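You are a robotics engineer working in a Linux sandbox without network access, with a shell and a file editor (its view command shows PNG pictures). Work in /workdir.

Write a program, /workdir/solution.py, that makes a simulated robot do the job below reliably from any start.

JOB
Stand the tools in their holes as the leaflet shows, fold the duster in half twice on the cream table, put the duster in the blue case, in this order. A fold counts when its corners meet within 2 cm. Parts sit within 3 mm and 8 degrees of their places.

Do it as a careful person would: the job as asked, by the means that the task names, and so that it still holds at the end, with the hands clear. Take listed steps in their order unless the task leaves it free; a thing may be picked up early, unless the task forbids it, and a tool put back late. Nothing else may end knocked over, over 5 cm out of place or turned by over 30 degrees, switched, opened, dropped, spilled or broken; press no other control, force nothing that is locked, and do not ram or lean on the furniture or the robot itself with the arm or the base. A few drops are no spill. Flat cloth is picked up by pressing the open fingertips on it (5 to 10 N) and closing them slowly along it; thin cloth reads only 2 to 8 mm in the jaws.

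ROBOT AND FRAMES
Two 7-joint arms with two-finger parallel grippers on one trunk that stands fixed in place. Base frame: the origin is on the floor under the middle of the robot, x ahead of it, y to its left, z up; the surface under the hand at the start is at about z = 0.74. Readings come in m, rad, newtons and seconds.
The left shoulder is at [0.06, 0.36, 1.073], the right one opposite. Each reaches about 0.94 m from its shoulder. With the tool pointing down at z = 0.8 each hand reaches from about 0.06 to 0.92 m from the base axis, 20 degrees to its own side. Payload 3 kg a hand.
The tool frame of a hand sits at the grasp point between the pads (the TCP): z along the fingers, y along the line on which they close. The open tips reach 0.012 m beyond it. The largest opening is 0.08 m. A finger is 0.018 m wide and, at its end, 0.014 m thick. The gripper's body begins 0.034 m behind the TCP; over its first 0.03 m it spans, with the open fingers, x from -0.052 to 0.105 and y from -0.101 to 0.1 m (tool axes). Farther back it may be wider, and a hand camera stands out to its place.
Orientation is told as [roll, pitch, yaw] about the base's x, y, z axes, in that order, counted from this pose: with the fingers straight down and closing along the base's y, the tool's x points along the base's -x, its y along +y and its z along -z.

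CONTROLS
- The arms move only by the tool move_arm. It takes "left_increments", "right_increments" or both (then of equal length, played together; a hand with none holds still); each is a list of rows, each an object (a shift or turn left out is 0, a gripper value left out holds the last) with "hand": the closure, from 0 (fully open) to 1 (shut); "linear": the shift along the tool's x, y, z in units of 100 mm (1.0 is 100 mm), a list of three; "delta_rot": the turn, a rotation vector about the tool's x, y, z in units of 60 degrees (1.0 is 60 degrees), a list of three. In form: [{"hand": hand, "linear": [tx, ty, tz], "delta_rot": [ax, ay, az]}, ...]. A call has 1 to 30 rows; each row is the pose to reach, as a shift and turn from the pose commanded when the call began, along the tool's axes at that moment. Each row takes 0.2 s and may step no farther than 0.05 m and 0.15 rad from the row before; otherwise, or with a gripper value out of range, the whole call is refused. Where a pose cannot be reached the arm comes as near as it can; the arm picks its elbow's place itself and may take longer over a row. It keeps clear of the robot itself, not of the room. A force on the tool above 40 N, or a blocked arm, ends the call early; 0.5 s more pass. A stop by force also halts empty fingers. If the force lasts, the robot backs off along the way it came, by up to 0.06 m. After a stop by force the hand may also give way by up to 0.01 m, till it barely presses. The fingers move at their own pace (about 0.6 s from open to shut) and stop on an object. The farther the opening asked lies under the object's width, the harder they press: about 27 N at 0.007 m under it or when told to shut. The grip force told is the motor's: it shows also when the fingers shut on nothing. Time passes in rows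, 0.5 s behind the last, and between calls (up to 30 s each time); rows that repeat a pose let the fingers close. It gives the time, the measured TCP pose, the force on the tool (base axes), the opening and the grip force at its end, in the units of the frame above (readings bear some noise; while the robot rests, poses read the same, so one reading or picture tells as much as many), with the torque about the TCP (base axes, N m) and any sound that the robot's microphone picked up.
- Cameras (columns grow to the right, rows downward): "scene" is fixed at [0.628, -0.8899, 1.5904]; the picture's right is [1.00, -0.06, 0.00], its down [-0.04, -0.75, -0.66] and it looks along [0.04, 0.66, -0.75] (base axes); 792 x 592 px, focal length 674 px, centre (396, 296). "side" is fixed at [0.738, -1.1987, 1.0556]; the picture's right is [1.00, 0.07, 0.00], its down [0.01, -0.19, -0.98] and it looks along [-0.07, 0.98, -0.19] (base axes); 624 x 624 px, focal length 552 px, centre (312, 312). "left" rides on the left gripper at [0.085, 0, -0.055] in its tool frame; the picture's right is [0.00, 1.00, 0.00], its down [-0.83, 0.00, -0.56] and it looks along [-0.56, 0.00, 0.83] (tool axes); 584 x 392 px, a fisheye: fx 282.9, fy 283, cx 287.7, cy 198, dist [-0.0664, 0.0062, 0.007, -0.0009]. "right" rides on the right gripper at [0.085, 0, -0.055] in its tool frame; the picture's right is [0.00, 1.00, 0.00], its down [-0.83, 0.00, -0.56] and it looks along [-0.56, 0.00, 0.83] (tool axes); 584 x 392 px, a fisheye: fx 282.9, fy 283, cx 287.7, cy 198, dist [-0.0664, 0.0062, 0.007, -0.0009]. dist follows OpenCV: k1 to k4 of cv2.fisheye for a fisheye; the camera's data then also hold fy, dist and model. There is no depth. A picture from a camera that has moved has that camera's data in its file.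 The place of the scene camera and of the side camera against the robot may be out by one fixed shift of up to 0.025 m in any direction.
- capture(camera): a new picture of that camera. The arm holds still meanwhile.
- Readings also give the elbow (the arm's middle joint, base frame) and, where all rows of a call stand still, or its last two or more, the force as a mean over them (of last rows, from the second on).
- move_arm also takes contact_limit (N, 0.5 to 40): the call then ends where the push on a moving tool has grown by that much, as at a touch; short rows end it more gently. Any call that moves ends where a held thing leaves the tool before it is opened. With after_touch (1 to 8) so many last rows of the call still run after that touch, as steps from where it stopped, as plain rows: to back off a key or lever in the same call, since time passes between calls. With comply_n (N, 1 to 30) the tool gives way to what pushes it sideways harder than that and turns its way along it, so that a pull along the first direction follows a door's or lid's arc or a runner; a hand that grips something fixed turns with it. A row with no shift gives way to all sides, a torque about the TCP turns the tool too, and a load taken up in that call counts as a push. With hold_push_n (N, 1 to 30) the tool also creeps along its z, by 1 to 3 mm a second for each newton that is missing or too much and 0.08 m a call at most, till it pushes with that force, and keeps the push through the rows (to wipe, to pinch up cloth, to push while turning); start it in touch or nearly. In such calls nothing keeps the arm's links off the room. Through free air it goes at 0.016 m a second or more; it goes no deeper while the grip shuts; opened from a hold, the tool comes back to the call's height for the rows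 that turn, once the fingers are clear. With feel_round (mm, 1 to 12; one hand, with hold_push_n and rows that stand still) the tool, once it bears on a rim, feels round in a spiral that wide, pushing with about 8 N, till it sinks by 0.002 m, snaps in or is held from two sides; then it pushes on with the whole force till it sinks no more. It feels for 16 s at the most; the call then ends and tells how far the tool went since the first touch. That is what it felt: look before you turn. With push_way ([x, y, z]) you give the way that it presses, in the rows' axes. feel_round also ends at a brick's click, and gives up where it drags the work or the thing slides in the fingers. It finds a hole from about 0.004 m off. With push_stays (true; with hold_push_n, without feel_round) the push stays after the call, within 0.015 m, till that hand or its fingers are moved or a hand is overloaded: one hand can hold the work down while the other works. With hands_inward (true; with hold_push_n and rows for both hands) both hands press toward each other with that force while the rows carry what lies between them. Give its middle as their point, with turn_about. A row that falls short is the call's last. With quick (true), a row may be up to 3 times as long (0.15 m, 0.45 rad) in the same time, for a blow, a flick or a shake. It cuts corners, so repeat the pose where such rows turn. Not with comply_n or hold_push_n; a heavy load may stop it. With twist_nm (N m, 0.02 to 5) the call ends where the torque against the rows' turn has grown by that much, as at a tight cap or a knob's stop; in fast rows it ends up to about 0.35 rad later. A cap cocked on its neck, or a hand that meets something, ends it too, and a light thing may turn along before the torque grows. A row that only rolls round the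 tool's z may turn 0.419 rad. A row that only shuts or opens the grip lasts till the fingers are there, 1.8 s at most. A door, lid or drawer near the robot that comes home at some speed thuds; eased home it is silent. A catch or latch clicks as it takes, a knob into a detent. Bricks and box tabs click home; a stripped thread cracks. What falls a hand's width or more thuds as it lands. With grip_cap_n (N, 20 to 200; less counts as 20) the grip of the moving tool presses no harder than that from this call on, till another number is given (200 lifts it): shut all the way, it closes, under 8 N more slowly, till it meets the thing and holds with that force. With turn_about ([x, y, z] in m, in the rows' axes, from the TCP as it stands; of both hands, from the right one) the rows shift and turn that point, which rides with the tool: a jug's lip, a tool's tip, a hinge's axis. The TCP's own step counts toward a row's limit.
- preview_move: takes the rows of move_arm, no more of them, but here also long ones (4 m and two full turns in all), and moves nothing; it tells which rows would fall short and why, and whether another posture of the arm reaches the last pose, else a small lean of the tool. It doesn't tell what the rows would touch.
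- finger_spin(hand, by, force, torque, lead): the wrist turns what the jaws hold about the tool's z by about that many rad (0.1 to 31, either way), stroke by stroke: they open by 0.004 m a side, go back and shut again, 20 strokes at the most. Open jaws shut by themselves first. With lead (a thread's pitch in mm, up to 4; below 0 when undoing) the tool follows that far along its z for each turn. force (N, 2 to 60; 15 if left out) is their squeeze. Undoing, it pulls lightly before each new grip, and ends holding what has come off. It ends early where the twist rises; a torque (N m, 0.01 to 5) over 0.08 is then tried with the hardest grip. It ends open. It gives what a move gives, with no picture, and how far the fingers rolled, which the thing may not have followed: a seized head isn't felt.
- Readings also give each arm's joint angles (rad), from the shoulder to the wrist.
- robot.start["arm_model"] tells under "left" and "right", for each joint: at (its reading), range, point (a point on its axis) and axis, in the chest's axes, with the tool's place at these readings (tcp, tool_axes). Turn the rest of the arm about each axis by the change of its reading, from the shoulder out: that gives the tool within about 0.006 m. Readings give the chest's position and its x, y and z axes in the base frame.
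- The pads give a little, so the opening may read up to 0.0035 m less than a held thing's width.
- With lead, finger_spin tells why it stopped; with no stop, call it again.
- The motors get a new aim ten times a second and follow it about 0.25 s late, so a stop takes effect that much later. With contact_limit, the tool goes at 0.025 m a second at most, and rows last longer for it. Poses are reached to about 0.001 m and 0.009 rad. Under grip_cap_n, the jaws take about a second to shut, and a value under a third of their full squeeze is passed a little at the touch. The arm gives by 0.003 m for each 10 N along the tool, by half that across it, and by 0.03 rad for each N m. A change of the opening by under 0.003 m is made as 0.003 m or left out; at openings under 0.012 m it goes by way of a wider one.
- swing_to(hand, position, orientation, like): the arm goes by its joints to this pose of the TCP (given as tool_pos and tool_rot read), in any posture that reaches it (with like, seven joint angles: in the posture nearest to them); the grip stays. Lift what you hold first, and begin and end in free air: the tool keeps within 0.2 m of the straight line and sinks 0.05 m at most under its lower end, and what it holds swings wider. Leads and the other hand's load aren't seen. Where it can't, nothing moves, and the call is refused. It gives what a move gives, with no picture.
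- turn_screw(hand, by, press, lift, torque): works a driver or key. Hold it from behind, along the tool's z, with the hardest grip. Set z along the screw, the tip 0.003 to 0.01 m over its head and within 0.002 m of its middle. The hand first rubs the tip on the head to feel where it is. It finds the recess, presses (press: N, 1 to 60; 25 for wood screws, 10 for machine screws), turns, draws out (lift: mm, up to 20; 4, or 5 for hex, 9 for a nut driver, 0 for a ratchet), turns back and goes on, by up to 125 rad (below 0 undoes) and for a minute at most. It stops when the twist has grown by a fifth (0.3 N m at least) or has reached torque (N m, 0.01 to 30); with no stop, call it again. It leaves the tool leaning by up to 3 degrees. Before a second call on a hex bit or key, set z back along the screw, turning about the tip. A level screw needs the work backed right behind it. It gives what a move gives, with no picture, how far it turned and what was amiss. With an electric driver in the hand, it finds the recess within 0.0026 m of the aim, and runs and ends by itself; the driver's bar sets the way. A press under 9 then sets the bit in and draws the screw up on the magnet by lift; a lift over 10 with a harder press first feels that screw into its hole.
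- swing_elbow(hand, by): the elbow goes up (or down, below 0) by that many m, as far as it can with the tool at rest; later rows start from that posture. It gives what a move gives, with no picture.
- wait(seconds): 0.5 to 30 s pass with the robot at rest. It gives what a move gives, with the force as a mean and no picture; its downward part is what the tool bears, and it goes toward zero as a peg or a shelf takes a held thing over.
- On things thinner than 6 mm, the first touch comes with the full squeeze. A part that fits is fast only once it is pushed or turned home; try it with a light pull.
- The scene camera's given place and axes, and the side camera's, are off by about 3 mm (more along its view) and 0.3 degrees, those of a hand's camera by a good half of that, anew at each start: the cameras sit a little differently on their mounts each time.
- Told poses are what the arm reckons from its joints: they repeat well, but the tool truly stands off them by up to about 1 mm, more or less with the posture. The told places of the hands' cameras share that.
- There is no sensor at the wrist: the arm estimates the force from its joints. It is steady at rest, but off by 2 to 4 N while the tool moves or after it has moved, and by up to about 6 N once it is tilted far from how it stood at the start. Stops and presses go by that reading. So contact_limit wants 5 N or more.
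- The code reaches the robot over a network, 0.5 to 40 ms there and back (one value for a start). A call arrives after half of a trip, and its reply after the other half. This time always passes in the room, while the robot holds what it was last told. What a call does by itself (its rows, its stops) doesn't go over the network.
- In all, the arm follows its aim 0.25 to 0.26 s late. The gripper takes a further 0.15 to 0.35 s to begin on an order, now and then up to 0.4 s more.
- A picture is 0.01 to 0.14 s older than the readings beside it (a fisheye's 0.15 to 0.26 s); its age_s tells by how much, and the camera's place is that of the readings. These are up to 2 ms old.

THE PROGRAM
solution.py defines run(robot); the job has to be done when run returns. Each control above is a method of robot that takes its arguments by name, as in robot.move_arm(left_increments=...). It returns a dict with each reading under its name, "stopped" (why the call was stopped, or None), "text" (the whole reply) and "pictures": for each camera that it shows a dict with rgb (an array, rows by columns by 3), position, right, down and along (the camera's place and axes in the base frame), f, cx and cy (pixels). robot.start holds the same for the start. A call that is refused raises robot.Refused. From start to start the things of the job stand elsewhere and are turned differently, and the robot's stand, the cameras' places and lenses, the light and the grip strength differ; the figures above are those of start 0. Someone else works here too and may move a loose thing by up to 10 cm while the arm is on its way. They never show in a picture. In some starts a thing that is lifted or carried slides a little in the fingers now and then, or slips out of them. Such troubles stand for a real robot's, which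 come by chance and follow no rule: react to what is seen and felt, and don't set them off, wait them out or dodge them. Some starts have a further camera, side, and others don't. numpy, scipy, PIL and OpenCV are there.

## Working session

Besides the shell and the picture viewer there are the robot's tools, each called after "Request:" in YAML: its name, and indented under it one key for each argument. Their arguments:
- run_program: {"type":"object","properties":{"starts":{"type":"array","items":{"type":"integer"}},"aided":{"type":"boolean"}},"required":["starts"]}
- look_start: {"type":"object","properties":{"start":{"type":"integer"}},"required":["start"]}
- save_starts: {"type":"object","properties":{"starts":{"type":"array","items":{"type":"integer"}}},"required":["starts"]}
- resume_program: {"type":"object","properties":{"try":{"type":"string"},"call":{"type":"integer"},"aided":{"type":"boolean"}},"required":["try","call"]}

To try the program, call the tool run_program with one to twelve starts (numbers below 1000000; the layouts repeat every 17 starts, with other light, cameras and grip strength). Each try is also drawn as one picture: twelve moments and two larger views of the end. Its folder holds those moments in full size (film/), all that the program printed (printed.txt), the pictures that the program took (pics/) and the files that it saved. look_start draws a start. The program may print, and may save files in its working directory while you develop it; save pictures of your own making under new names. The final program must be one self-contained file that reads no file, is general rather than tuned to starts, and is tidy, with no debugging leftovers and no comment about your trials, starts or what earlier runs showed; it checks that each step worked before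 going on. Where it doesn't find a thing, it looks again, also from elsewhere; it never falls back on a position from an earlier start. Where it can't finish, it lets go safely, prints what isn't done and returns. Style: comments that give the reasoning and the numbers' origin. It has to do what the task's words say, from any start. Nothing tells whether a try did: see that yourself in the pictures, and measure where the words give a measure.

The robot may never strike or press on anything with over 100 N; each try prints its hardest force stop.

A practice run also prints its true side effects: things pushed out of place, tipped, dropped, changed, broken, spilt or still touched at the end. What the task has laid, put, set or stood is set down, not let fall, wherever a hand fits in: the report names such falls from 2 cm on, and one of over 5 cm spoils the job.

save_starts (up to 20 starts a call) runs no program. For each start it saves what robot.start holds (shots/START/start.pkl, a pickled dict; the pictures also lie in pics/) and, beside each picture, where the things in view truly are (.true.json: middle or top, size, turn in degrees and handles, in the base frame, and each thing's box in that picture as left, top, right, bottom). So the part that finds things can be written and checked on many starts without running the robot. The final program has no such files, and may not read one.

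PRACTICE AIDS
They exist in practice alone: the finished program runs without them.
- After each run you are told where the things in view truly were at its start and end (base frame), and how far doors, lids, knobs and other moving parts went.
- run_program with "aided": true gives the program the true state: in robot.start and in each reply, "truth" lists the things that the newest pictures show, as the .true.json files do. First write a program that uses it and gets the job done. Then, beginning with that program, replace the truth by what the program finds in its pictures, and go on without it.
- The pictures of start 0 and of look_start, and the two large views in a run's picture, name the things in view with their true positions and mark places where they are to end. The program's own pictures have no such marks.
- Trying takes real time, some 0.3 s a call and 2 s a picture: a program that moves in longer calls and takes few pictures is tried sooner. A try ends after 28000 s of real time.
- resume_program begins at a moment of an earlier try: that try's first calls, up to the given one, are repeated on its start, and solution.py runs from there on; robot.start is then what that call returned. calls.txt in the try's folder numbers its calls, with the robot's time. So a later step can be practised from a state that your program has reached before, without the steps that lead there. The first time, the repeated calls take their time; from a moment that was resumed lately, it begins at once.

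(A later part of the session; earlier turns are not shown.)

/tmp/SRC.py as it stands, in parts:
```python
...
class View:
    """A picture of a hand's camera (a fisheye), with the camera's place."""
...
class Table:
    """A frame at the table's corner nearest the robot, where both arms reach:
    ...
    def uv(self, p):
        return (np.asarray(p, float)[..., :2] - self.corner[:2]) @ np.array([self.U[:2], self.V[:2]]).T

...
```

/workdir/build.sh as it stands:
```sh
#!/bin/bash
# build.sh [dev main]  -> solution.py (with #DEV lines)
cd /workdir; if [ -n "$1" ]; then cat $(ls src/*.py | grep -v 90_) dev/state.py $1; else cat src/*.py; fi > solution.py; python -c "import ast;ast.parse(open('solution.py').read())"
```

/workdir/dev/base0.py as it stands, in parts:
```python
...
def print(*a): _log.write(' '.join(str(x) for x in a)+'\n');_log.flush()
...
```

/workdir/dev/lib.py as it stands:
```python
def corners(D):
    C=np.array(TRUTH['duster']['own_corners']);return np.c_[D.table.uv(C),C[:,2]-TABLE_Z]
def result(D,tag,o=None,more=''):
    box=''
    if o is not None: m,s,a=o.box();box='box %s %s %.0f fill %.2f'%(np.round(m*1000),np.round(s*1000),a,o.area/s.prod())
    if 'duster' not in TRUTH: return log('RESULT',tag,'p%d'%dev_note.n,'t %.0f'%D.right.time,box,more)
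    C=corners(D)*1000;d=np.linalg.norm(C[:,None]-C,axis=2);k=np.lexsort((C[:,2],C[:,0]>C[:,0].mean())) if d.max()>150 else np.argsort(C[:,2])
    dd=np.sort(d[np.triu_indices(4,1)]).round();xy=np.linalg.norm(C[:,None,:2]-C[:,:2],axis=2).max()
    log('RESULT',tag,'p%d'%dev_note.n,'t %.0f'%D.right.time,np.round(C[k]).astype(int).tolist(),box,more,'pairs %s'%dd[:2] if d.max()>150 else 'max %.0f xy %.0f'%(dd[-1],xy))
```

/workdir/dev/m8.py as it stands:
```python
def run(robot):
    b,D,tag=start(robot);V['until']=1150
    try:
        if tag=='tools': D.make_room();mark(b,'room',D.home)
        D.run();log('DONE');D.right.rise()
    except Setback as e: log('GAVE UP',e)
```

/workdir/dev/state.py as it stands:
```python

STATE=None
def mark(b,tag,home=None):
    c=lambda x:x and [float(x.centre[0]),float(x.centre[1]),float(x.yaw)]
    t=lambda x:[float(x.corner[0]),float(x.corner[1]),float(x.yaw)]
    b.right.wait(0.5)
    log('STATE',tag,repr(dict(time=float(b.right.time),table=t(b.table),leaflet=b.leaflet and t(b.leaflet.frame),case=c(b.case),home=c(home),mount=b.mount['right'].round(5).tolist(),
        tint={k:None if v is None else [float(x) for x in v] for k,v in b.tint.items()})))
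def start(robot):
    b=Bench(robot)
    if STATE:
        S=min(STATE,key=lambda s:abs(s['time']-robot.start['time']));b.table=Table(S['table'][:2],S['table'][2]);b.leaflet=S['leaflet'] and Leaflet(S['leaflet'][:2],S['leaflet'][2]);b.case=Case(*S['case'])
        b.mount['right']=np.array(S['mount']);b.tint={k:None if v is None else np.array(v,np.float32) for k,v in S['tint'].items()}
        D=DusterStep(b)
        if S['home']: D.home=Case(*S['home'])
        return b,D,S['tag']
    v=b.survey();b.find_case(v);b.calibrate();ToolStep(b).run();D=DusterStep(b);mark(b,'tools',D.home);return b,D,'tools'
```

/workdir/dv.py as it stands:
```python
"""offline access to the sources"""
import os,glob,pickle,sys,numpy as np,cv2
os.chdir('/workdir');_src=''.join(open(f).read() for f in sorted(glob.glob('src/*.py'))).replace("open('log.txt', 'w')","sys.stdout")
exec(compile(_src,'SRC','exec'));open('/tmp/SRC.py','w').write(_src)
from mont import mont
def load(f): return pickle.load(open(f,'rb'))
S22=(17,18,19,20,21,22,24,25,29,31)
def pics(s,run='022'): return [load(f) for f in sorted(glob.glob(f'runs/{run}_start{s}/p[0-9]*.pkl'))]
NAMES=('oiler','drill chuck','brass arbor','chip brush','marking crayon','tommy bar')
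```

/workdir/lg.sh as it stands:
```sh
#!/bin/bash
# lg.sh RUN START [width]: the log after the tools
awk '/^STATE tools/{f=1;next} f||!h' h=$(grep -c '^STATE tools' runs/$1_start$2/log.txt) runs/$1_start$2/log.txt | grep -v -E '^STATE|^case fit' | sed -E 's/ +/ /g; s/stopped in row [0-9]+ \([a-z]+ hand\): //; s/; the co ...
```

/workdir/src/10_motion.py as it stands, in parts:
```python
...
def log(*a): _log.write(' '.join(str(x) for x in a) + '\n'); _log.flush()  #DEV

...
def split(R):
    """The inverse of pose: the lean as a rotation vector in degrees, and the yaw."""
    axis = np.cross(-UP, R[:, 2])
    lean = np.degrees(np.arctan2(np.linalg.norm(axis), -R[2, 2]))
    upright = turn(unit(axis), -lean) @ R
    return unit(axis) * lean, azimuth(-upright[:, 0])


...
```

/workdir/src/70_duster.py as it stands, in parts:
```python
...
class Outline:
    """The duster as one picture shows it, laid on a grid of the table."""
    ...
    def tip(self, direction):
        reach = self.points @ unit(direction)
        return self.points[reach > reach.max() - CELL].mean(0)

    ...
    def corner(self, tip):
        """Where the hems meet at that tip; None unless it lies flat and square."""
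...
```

```bash
cd /workdir; cat pz.py; cat tc.py; cat src/20_view.py
```

```text
"""pz.py RUN:n,n,... ...: raw hand pictures with the true corners -> v/a.png"""
from dv import *
ims=[];lab=[]
for a in sys.argv[1:]:
    run,ns=a.split(':');run=glob.glob(f'runs/{run}*')[0]
    for n in ns.split(','):
        pic,T,p,R=load(f'{run}/p{int(n):03d}.pkl');v=View(pic,0.08);im=pic['rgb'][...,::-1].copy()
        for j,c in enumerate(T.get('duster',{}).get('own_corners',[])): cv2.circle(im,tuple(int(x) for x in v.pixel(c)),1,[(0,0,255),(255,0,0),(0,160,0),(255,0,255)][j],-1)
        ims.append(im[:330]);lab.append(f'{run[5:]} {n}')
mont(ims,3,1,'v/a.png',lab)
"""tc.py RUNGLOB TAGREGEX: layer_corners against the truth"""
from dv import *
import re
ims=[];lab=[]
for f in sorted(glob.glob(f'runs/{sys.argv[1]}*/log.txt')):
    S=[eval(l.split(' ',2)[2]) for l in open(f) if l.startswith('STATE ')]
    if not S: continue
    tb=Table(S[-1]['table'][:2],S[-1]['table'][2])
    for l in open(f):
        m=re.match(r'RESULT (%s) p(\d+)'%sys.argv[2],l)
        if not m: continue
        pic,T,p,R=load(f[:-7]+'p%03d.pkl'%int(m.group(2)));v=View(pic,0.08,np.array(S[-1]['mount']),np.array(S[-1]['tint']['right'],np.float32))
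        if 'duster' not in T: continue
        C=np.array(T['duster']['own_corners']);c=tb.uv(C)
        if np.ptp(c[:,0])>0.2:
            k=np.argsort(np.linalg.norm(C[:,:2]-v.position[:2],axis=1))[:2];C,c=C[k],c[k];way=np.array((1 if c[0,0]>.1 else -1,-1));z=.744
        else: incase=c[:,0].mean()>.25;way=np.array((-1,1) if incase else (1,-1));z=0.756 if incase else 0.751
        tip=way*(c*way).max(0);fr=Table(tb.point(*tip),tb.yaw)
        try: top,out=layer_corners(v,fr,way,z)
        except Setback as e: print(f,l[:30],e);continue
        n=np.arange(-.015,.05,.0003);a,b=np.meshgrid(n,n,indexing='ij');im=v.read(v.rgb,fr.point(-way[0]*a,-way[1]*b,z))[...,::-1];im=np.clip(im*170/np.median(im[120:,120:,1]),0,255).astype(np.uint8)
        px=lambda q:tuple(int(x) for x in ((-q*way-n[0])/.0003)[::-1])
        for j,q in enumerate(C[np.argsort(C[:,2])]): cv2.circle(im,px(fr.uv(q)),2,[(0,0,255),(255,0,255),(0,160,0),(255,0,0)][j if len(C)>2 else 3*j],-1)
        cv2.drawMarker(im,px(top),(255,255,255),cv2.MARKER_CROSS,10);cv2.drawMarker(im,px(out),(0,0,0),cv2.MARKER_CROSS,10)
        ims.append(im);lab.append(f[14:-8]+' p'+m.group(2)+' t%.0f e%.0f'%(1000*np.linalg.norm(c[:,None]-c,axis=2).max(),1000*span(top,out)))
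mont(ims,int(sys.argv[3]) if len(sys.argv)>3 else 8,1,'v/a.png',lab)


# ----------------------------------------------------------------------------
# Pictures
# ----------------------------------------------------------------------------

# Colours as measured in hand-camera pictures: ln(red/green) and ln(blue/green)
# against the table's, which cancels cast and shading, and ln(brightness) against
# the table's. Each is (lowest, highest, softness of these bounds).
ANY = (-9, 9, 1)
COLOURS = {
    'table': ((-0.03, 0.04, 0.02), (-0.07, 0.06, 0.03), (-0.7, 9, 0.1)),
    'paper': ((-0.03, 0.0, 0.015), (0.065, 0.11, 0.015), (-0.35, 9, 0.1)),
    'yellow': ((0.06, 0.32, 0.04), (-3, -0.56, 0.07), ANY),
    'brass': ((0.07, 0.27, 0.04), (-0.85, -0.44, 0.06), (-1.1, 9, 0.2)),
    'wood': ((0.19, 0.32, 0.03), (-0.6, -0.33, 0.05), ANY),
    'block': ((0.11, 0.2, 0.02), (-0.36, -0.2, 0.04), (-0.9, 9, 0.2)),
    'steel': ((-0.03, 0.16, 0.04), (-0.3, 0.03, 0.06), (-1.0, 9, 0.2)),
    'dark': ((-0.06, 0.08, 0.04), (-0.08, 0.16, 0.06), (-2.2, -1.1, 0.15)),
    'red': ((0.7, 9, 0.15), (-0.6, 0.5, 0.1), ANY),
    'green': ((-9, -0.55, 0.12), (-1.2, -0.25, 0.1), ANY),
    'blue': ((-1.2, -0.2, 0.04), (0.33, 9, 0.05), ANY),
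    'foam': ((-0.13, 0.02, 0.03), (0.08, 0.26, 0.04), (-9, -0.6, 0.12)),
}


class View:
    """A picture of a hand's camera (a fisheye), with the camera's place."""

    def __init__(self, picture, opening=MAX_OPENING, mount=np.zeros(6), tint=None):
        self.picture = picture
        self.rgb = picture['rgb'].astype(np.float32)
        self.correct(mount)
        self.clear = self._clear_of_hand(opening)
        smooth = cv2.GaussianBlur(self.rgb, (0, 0), 0.7) + 4    # the 4 tames grain in the dark
        self.ln = np.log(smooth)
        ratio, brightness = self.ln[..., [0, 2]] - self.ln[..., [1]], smooth.mean(-1)
        clear = self.clear > 0
        if tint is None:    # in a view from high up most of what is bright is the table
            tint = np.median(ratio[clear & (brightness > 0.7 * np.percentile(brightness[clear], 95))], 0)
        self.tint, ratio = tint, ratio - tint
        # The exposure changes from picture to picture; the table is the yardstick.
        table = clear & (abs(ratio[..., 0]) < 0.04) & (abs(ratio[..., 1]) < 0.08)
        white = np.percentile(brightness[table], 80) if table.sum() > 1500 else 0
        white = max(white, np.percentile(brightness[clear], 80))
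        self.features = ratio[..., 0], ratio[..., 1], np.log(brightness / white)
        self._maps = {}

    def _clear_of_hand(self, opening):
        """1 where neither the fingers, the palm nor the lens's black rim show."""
        rows, columns = self.rgb.shape[:2]
        ray = self.ray(np.dstack(np.meshgrid(np.arange(columns), np.arange(rows)))) @ self.axes
        tilt = np.radians(34)   # the camera looks this far from the tool's z towards the fingers
        inward = ray[..., 1] * np.cos(tilt) + ray[..., 2] * np.sin(tilt)
        ahead = ray[..., 2] * np.cos(tilt) - ray[..., 1] * np.sin(tilt)
        hidden = ray[..., 2] < np.cos(np.radians(60))
        for face in (0.011, 0.0, -0.011):
            length = (HAND_CAMERA[0] - face) / np.maximum(inward, 1e-6)
            out, z = abs(length * ray[..., 0]) - opening / 2, HAND_CAMERA[2] + length * ahead
            hidden |= (z < TIP + 0.003) & (out > -0.004) & (out < 0.02 + 0.7 * (TIP - z))
        return (~hidden & (z > -0.023)).astype(np.float32)

    def colour(self, name):
        """Per pixel, from 0 to 1, how well it fits one of COLOURS."""
        if name not in self._maps:
            beyond = sum((np.maximum(np.maximum(low - f, f - high), 0) / soft) ** 2
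                         for f, (low, high, soft) in zip(self.features, COLOURS[name]))
            self._maps[name] = (np.exp(-beyond / 2) * self.clear).astype(np.float32)
        return self._maps[name]

    def correct(self, mount):
        """Applies the mount's error: a shift (m) and a turn (rad) in the camera's axes."""
        axes = np.array([self.picture[k] for k in ('right', 'down', 'along')], float).T
        self.position = np.asarray(self.picture['position'], float) + axes @ mount[:3]
        self.axes = axes @ Rotation.from_rotvec(mount[3:]).as_matrix()

    def _bend(self, angle):
        k, a2 = self.picture['dist'], angle * angle
        return angle * (1 + a2 * (k[0] + a2 * (k[1] + a2 * (k[2] + a2 * k[3]))))

    def pixel(self, points):
        c = self.picture
        d = (np.asarray(points, float) - self.position) @ self.axes
        r = np.hypot(d[..., 0], d[..., 1]) + 1e-12
        scale = self._bend(np.minimum(np.arctan2(r, d[..., 2]), 1.4)) / r
        return np.stack([c['cx'] + c['f'] * scale * d[..., 0],
                         c['cy'] + c['fy'] * scale * d[..., 1]], -1)

    def ray(self, pixels):
        c = self.picture
        xy = (np.asarray(pixels, float) - [c['cx'], c['cy']]) / [c['f'], c['fy']]
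        r = np.linalg.norm(xy, axis=-1, keepdims=True) + 1e-12
        table = np.linspace(0, 1.4, 200)
        angle = np.interp(r, self._bend(table), table)
        return np.concatenate([xy / r * np.sin(angle), np.cos(angle)], -1) @ self.axes.T

    def on_plane(self, pixels, z):
        ray = self.ray(pixels)
        return self.position + ray * ((z - self.position[2]) / ray[..., 2])[..., None]

    def sample(self, image, pixels):
        """Bilinear values of an image of the picture's size, 0 outside it."""
        flat = np.asarray(pixels, np.float32).reshape(-1, 2)
        rows = np.resize(flat, (-(-len(flat) // 1024), 1024, 2))    # remap limits a side's length
        values = cv2.remap(image, rows, None, cv2.INTER_LINEAR)
        return values.reshape(-1, *image.shape[2:])[:len(flat)].reshape(
            np.shape(pixels)[:-1] + image.shape[2:])

    def read(self, image, points):
        return self.sample(image, self.pixel(points))
```

```bash
cd /workdir; python tc.py 072 'closeS' 8; for s in 123 127 128 132 133 134 124 131; do ./lg.sh 072 $s 330 | grep scoop | cut -c1-40 | tr '\n' ';'; echo; done
```

```text
[685 p48] scoop 0.149 -0.034 -65 [ 0.6 -;[757 p55] scoop 0.158 -0.032 -65 [ 1.9 -;[1144 p69] scoop 0.147 -0.032 -65 [ 1.6 ;[1187 p74] scoop 0.160 -0.032 -65 [ 2.1 ;
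[613 p45] scoop 0.145 -0.034 -65 [ 1.2 -;[1011 p62] scoop 0.147 -0.032 -65 [-0.5 ;[1068 p68] scoop 0.154 -0.032 -65 [1.4 0;
[962 p53] scoop 0.149 -0.032 -65 [-2.2 -;[1006 p58] scoop 0.154 -0.032 -65 [-1.2 ;
[692 p46] scoop 0.147 -0.032 -65 [-0.1 -;[749 p52] scoop 0.158 -0.032 -65 [1.8 0.;
[852 p76] scoop 0.151 -0.032 -65 [0.6 0.;[895 p81] scoop 0.154 -0.032 -65 [-1. -0;
[1006 p52] scoop 0.145 -0.036 -65 [ 1.8 ;
[610 p45] scoop 0.149 -0.034 -65 [-1.3 -;[654 p50] scoop 0.150 -0.032 -65 [ 0.4 -;
[614 p45] scoop 0.147 -0.032 -65 [ 2.9 -;[656 p50] scoop 0.156 -0.032 -65 [ 2.6 -;
```

View /workdir/v/a.png

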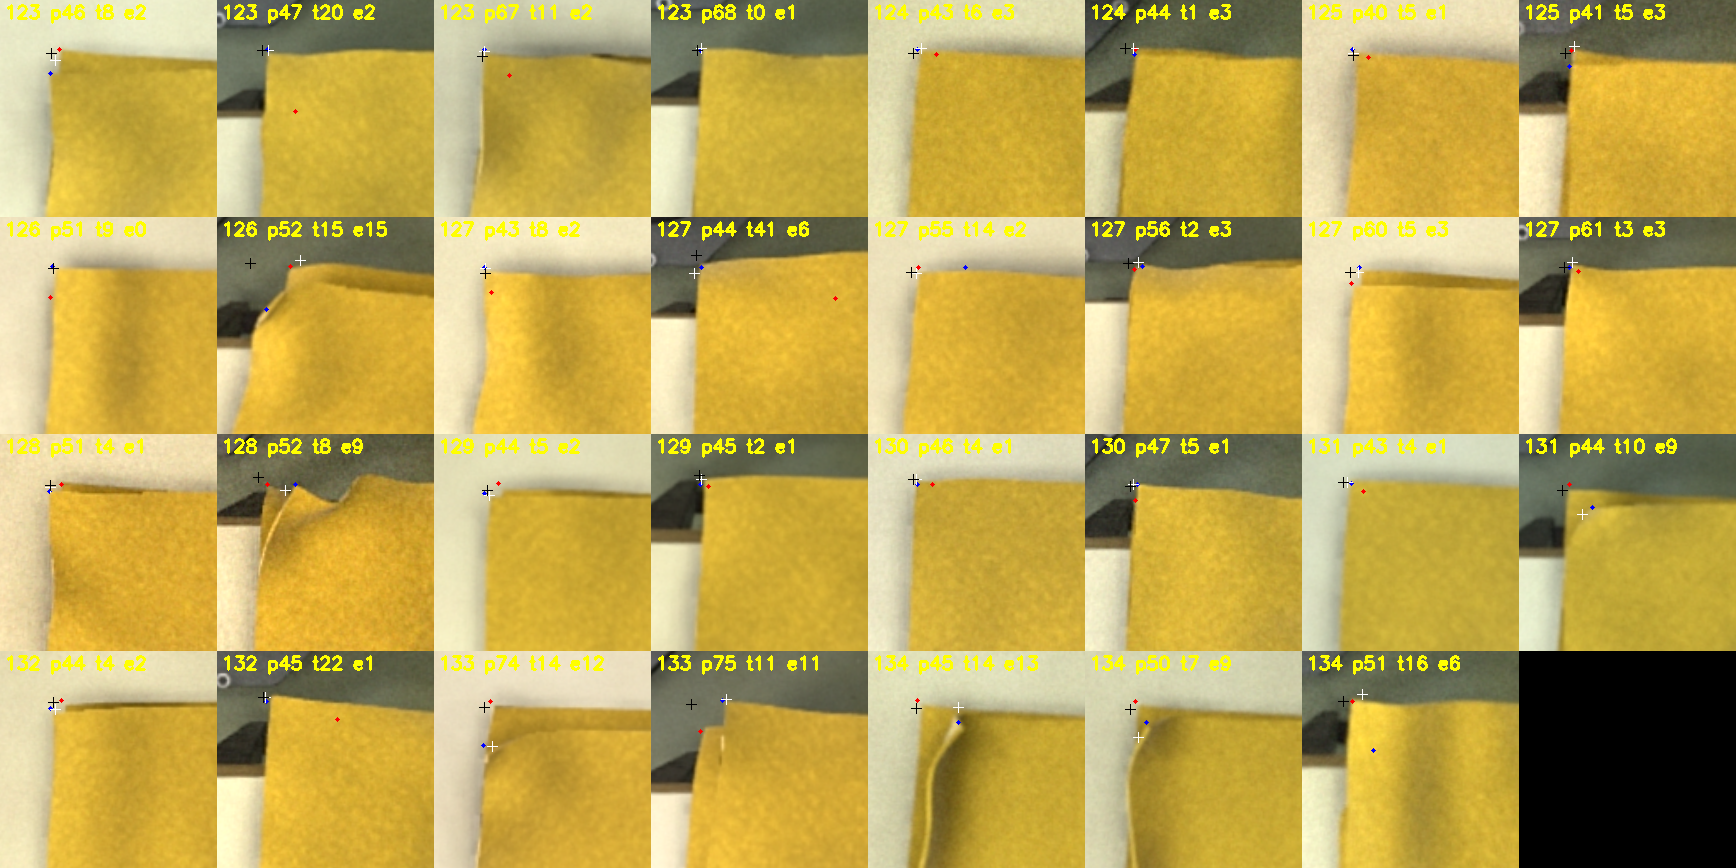

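```bash
cd /workdir; python pz.py 072_start123:48,69 072_start127:45,62 072_start128:53 072_start132:46 072_start133:76 072_start134:52 072_start124:45
```

```text
(no output)
```

View /workdir/v/a.png

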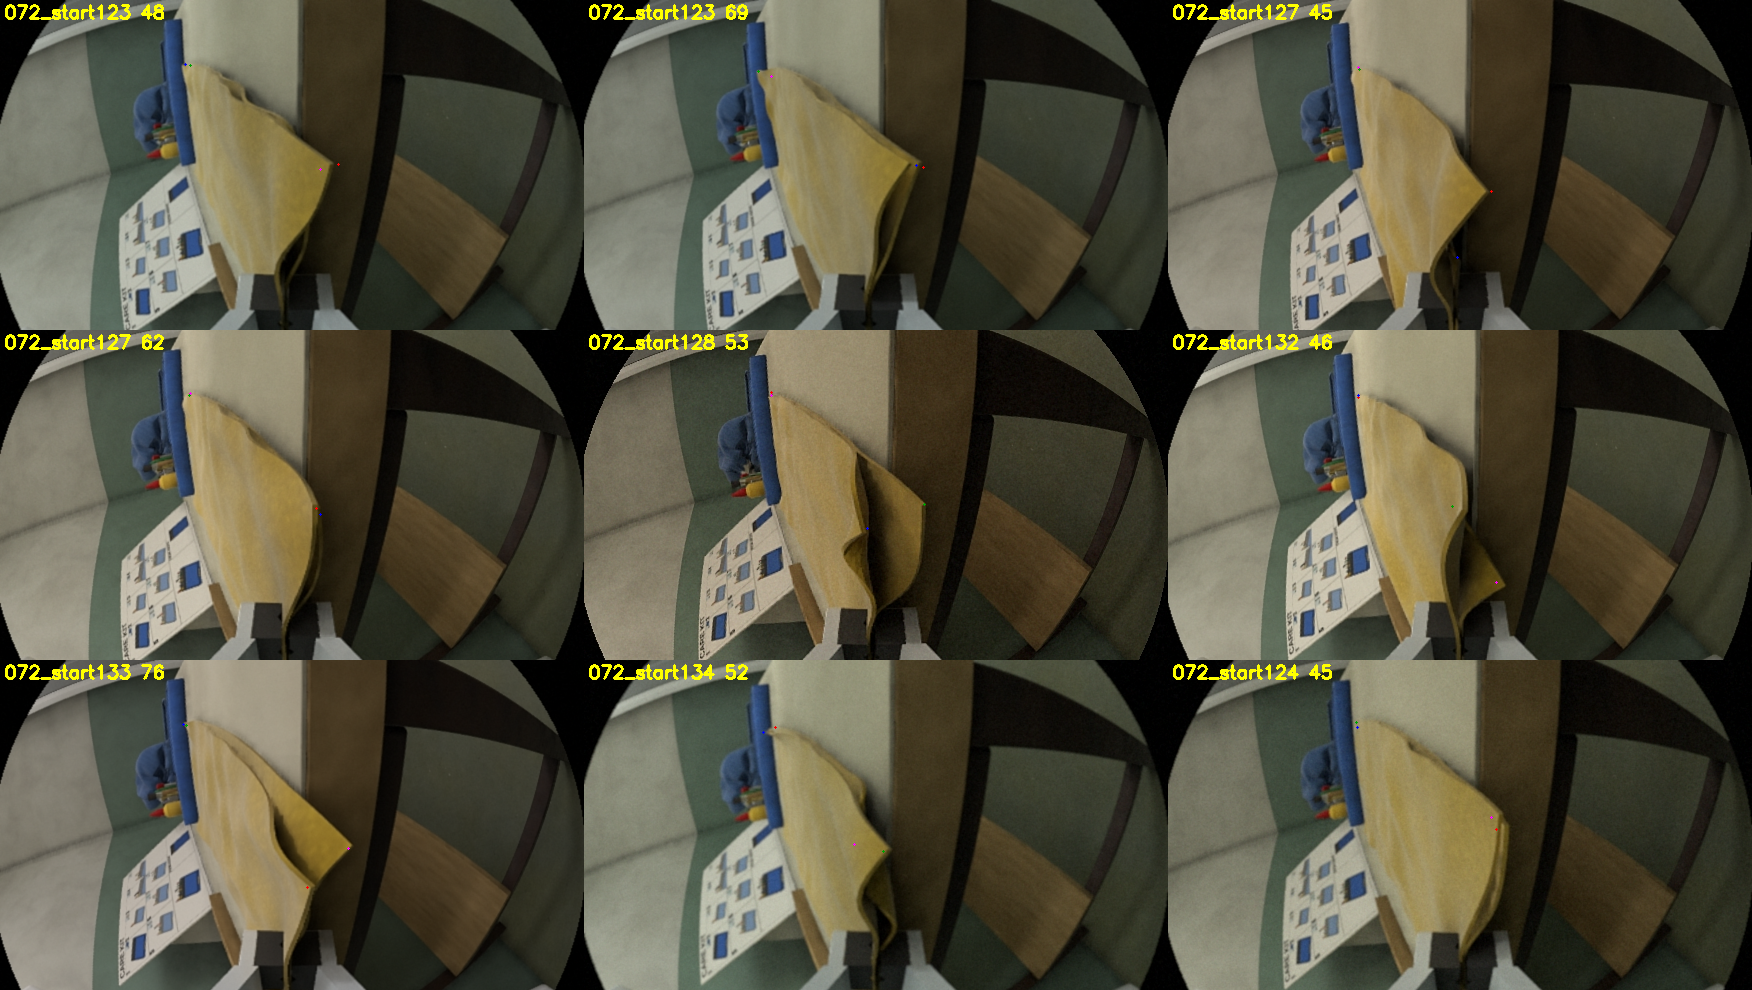

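```bash
cd /workdir; ./lg.sh 072 123 260 | sed -n '/fold1 p66/,$p' | grep -v '^Q'; grep -h 'far end' runs/072*/log.txt | cut -c1-150; python pz.py 072_start123:67,69,70,71,72,73
```

```text
RESULT fold1 p66 t 1126 [[-15, 91, -8], [-15, 91, -4], [270, 105, 5], [277, 97, 19]] box [133. 164.] [306. 156.] 1 fill 0.91 pairs [ 4. 18.]
RESULT closeS p67 t 1129 [[-15, 91, -8], [-15, 91, -4], [270, 105, 5], [277, 97, 19]] est [3. 1.] pairs [ 4. 18.]
RESULT closeS p68 t 1134 [[-15, 91, -8], [-15, 91, -4], [270, 105, 5], [277, 97, 19]] est [ 0. -1.] pairs [ 4. 18.]
[1144 p69] scoop 0.147 -0.032 -65 [ 1.6 -1.5 -0.4] [[-19, 92, 0], [-18, 92, 1], [277, 97, 19], [270, 105, 5]] w 0.0801 0.0025 elb 1.36 1.27
[1151 p70] far end 0.131 0.089 -0.142 0.014 [[6, 94, 101], [24, 91, 96], [120, 87, 19], [115, 95, 6]] w 0.0801 0.0025 elb 1.36 1.33
RESULT landed p71 t 1158 [[115, 93, 1], [121, 86, 15], [142, 90, 16], [141, 89, 18]] max 31 xy 26
[1169 p72] look area 0.26 [[150, 90, 7], [147, 88, 7], [124, 85, 11], [115, 93, 1]] w 0.0801 0.0798 elb 1.36 1.39
RESULT fold2 p72 t 1169 [[115, 93, 1], [150, 90, 7], [147, 88, 7], [124, 85, 11]] box [ 71. 161.] [154. 155.] 1 fill 0.93 max 35 xy 35
RESULT closeT p73 t 1172 [[115, 93, 1], [150, 90, 7], [147, 88, 7], [124, 85, 11]] est [-0. -3.] max 35 xy 35
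[1187 p74] scoop 0.160 -0.032 -65 [ 2.1 0.8 -0.3] [[137, 94, 16], [138, 92, 15], [122, 86, 13], [115, 93, 1]] w 0.0801 0.0087 elb 1.36 1.23
[1220 p75] look area 0.25 [[369, 194, 9], [371, 194, 8], [395, 199, 11], [396, 194, 5]] w 0.0801 0.0798 elb 1.36 1.23
RESULT case p75 t 1220 [[396, 194, 5], [371, 194, 8], [369, 194, 9], [395, 199, 11]] box [450. 127.] [152. 150.] 3 fill 0.93 max 27 xy 27
RESULT closeC p76 t 1224 [[396, 194, 5], [371, 194, 8], [369, 194, 9], [395, 199, 11]] est [-1. 1.] max 27 xy 27
DONE
[692 p49] far end 0.121 0.087 -0.140 0.016 [[27, 91, 96], [113, 85, 6], [121, 88, 1], [13, 101, 84]] w 0.0801 0.0025 elb 1.38 1.38
[1151 p70] far end 0.131 0.089 -0.142 0.014 [[6, 94, 101], [24, 91, 96], [120, 87, 19], [115, 95, 6]] w 0.0801 0.0025 elb 1.36 1.33
[618 p46] far end 0.129 0.081 -0.140 0.016 [[16, 96, 99], [127, 85, 1], [126, 81, 2], [25, 90, 93]] w 0.0799 0.0026 elb 1.39 1.35
[576 p43] far end 0.133 0.085 -0.140 0.016 [[9, 91, 100], [130, 86, 2], [130, 82, 4], [12, 88, 96]] w 0.0800 0.0025 elb 1.33 1.39
[621 p46] far end 0.099 0.079 -0.148 0.008 [[32, 91, 99], [14, 131, 86], [89, 81, 1], [97, 78, 1]] w 0.0801 0.0030 elb 1.32 1.39
[1018 p63] far end 0.119 0.083 -0.140 0.016 [[20, 91, 97], [-11, 104, 96], [119, 85, 1], [114, 83, 1]] w 0.0801 0.0027 elb 1.37 1.39
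[970 p54] far end 0.129 0.085 -0.142 0.014 [[123, 82, 4], [28, 103, 92], [11, 95, 96], [128, 85, 6]] w 0.0796 0.0027 elb 1.36 1.36
[709 p47] far end 0.125 0.081 -0.134 0.022 [[125, 84, 1], [-10, 107, 101], [22, 89, 98], [121, 79, 5]] w 0.0800 0.0028 elb 1.39 1.36
[780 p49] far end 0.121 0.085 -0.138 0.018 [[28, 91, 96], [119, 90, 2], [116, 85, 4], [40, 96, 94]] w 0.0800 0.0027 elb 1.39 1.35
[621 p46] far end 0.121 0.081 -0.138 0.018 [[119, 82, 2], [34, 104, 88], [19, 92, 102], [117, 85, 1]] w 0.0801 0.0028 elb 1.38 1.36
[699 p47] far end 0.119 0.083 -0.136 0.020 [[118, 84, 1], [114, 82, 1], [53, 106, 91], [15, 113, 100]] w 0.0800 0.0027 elb 1.32 1.39
[859 p77] far end 0.117 0.083 -0.138 0.018 [[39, 107, 103], [102, 84, 13], [117, 84, 6], [15, 100, 101]] w 0.0800 0.0026 elb 1.40 1.34
[1013 p53] far end 0.125 0.085 -0.134 0.022 [[127, 84, 1], [120, 88, 16], [11, 96, 101], [9, 102, 84]] w 0.0800 0.0026 elb 1.35 1.35
```

View /workdir/v/a.png

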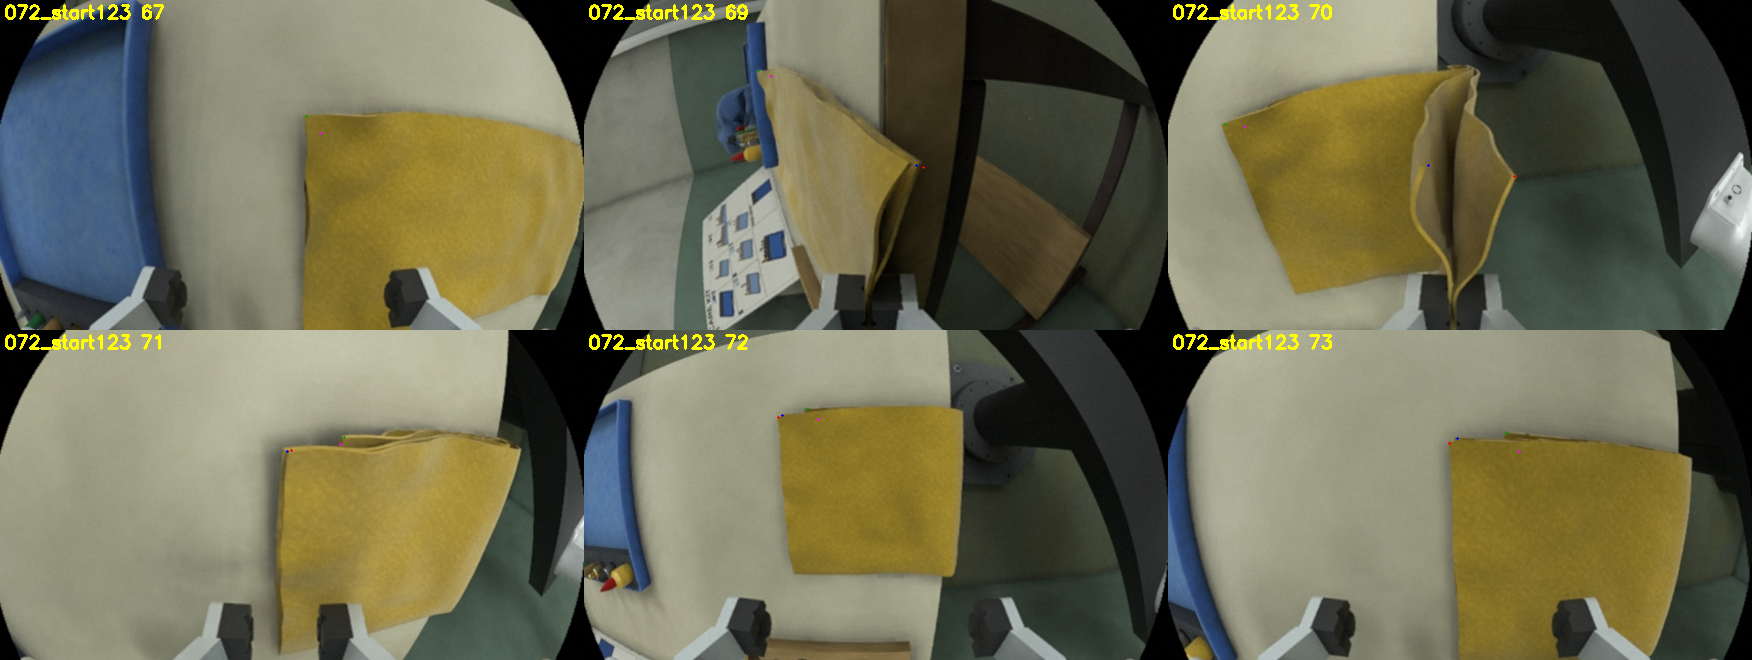

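```bash
cd /workdir; cat > /tmp/a.py <<'E'
from dv import *
import re
for f in sorted(glob.glob('runs/072*/log.txt')):
    S=[eval(l.split(' ',2)[2]) for l in open(f) if l.startswith('STATE ')]
    tb=Table(S[-1]['table'][:2],S[-1]['table'][2])
    def V_(n):
        pic,T,p,R=load(f[:-7]+'p%03d.pkl'%n);return View(pic,0.08,np.array(S[-1]['mount']),np.array(S[-1]['tint']['right'],np.float32)),T
    def C_(T): C=np.array(T['duster']['own_corners']);return np.c_[tb.uv(C),C[:,2]-.74]*1000
    for l in open(f):
        m=re.match(r'RESULT fold1 p(\d+)',l)
        if m:
            n=int(m.group(1));v0,T0=V_(n-1);v1,T1=V_(n);c0,c1=C_(T0),C_(T1)
            k=np.lexsort((c0[:,0]>100,c0[:,1]>150))
            o0=Outline(v0,tb);rear=[o0.corner(o0.tip((w,1))) is not None for w in (-1,1)]
            print(f[14:17],n,'flat',np.round(c0[k]).astype(int).tolist(),rear,'\n      strip',np.round(c1[k]).astype(int).tolist())
E
cat dv.py | head -30; ./build.sh "dev/lib.py dev/m8.py"; python - < /tmp/a.py
```

```text
"""offline access to the sources"""
import os,glob,pickle,sys,numpy as np,cv2
os.chdir('/workdir');_src=''.join(open(f).read() for f in sorted(glob.glob('src/*.py'))).replace("open('log.txt', 'w')","sys.stdout")
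exec(compile(_src,'SRC','exec'));open('/tmp/SRC.py','w').write(_src)
from mont import mont
def load(f): return pickle.load(open(f,'rb'))
S22=(17,18,19,20,21,22,24,25,29,31)
def pics(s,run='022'): return [load(f) for f in sorted(glob.glob(f'runs/{run}_start{s}/p[0-9]*.pkl'))]
NAMES=('oiler','drill chuck','brass arbor','chip brush','marking crayon','tommy bar')
123 45 flat [[28, 9, 1], [323, 31, 4], [31, 295, 8], [306, 318, 14]] [True, True] 
      strip [[-19, 92, -6], [275, 94, 7], [-1, 100, -8], [282, 97, 1]]
123 66 flat [[54, 9, 1], [349, 30, 1], [37, 306, 1], [314, 312, 9]] [True, False] 
      strip [[-15, 91, -4], [277, 97, 19], [-15, 91, -8], [270, 105, 5]]
124 42 flat [[46, 14, 1], [341, 17, 1], [46, 308, 1], [283, 304, 1]] [True, True] 
      strip [[-17, 95, -1], [279, 92, 2], [-18, 95, -3], [277, 98, 1]]
125 39 flat [[16, 18, 1], [305, 26, 1], [14, 313, 7], [290, 315, 10]] [True, True] 
      strip [[-14, 89, 1], [281, 91, 4], [-19, 89, -2], [279, 96, 2]]
126 50 flat [[30, 34, 12], [314, 24, 1], [23, 306, 16], [306, 318, 1]] [True, True] 
      strip [[-10, 111, 13], [274, 95, 2], [-22, 118, -18], [265, 95, 1]]
127 42 flat [[16, 19, 1], [302, 35, 1], [-1, 278, 15], [287, 313, 14]] [True, True] 
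      strip [[-16, 90, -12], [274, 95, 1], [-6, 130, -26], [267, 97, 1]]
127 54 flat [[31, 24, 1], [321, 31, 1], [31, 317, 5], [302, 307, 19]] [True, True] 
      strip [[-11, 96, -7], [280, 95, 1], [-11, 94, -9], [280, 109, 1]]
127 59 flat [[22, 29, 6], [317, 39, 1], [25, 316, 12], [304, 322, 16]] [True, True] 
      strip [[-18, 93, 3], [276, 93, 1], [-17, 96, 0], [281, 95, 1]]
128 50 flat [[-6, 37, 9], [283, 10, 1], [20, 317, 20], [292, 309, 1]] [False, True] 
      strip [[-12, 101, 10], [278, 91, 5], [-12, 93, -11], [280, 95, 5]]
129 43 flat [[18, 29, 5], [313, 27, 3], [25, 309, 16], [311, 312, 15]] [True, True] 
      strip [[-17, 91, 7], [277, 90, 5], [-16, 94, -4], [279, 95, 1]]
130 45 flat [[29, 11, 3], [324, 29, 1], [15, 303, 1], [300, 311, 18]] [True, True] 
      strip [[-20, 91, 3], [277, 93, 3], [-15, 91, -10], [277, 97, 1]]
131 42 flat [[11, 14, 1], [303, 11, 1], [4, 304, 5], [291, 307, 1]] [True, True] 
      strip [[-14, 99, -1], [277, 92, 2], [-21, 91, -6], [275, 95, 1]]
132 40 flat [[46, 36, 8], [338, 50, 5], [39, 297, 7], [300, 293, 17]] [False, True] 
      strip [[-10, 99, 9], [279, 91, 4], [-22, 122, -18], [264, 94, 1]]
132 43 flat [[-7, 30, 1], [287, 11, 1], [19, 320, 6], [307, 306, 1]] [True, True] 
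      strip [[-22, 92, -5], [270, 91, 1], [-17, 114, -15], [272, 94, 1]]
133 73 flat [[11, 30, 1], [301, 28, 9], [22, 309, 15], [309, 318, 8]] [True, True] 
      strip [[-26, 105, -7], [263, 93, 12], [-17, 98, -9], [276, 96, 7]]
134 44 flat [[8, 27, 1], [301, 45, 15], [33, 304, 1], [298, 313, 16]] [False, True] 
      strip [[-19, 93, -5], [274, 107, 18], [11, 120, 6], [280, 95, 1]]
134 49 flat [[7, 27, 1], [300, 36, 13], [29, 315, 3], [299, 312, 16]] [True, True] 
      strip [[-19, 93, 9], [275, 99, 16], [-4, 99, 11], [281, 95, 1]]
```

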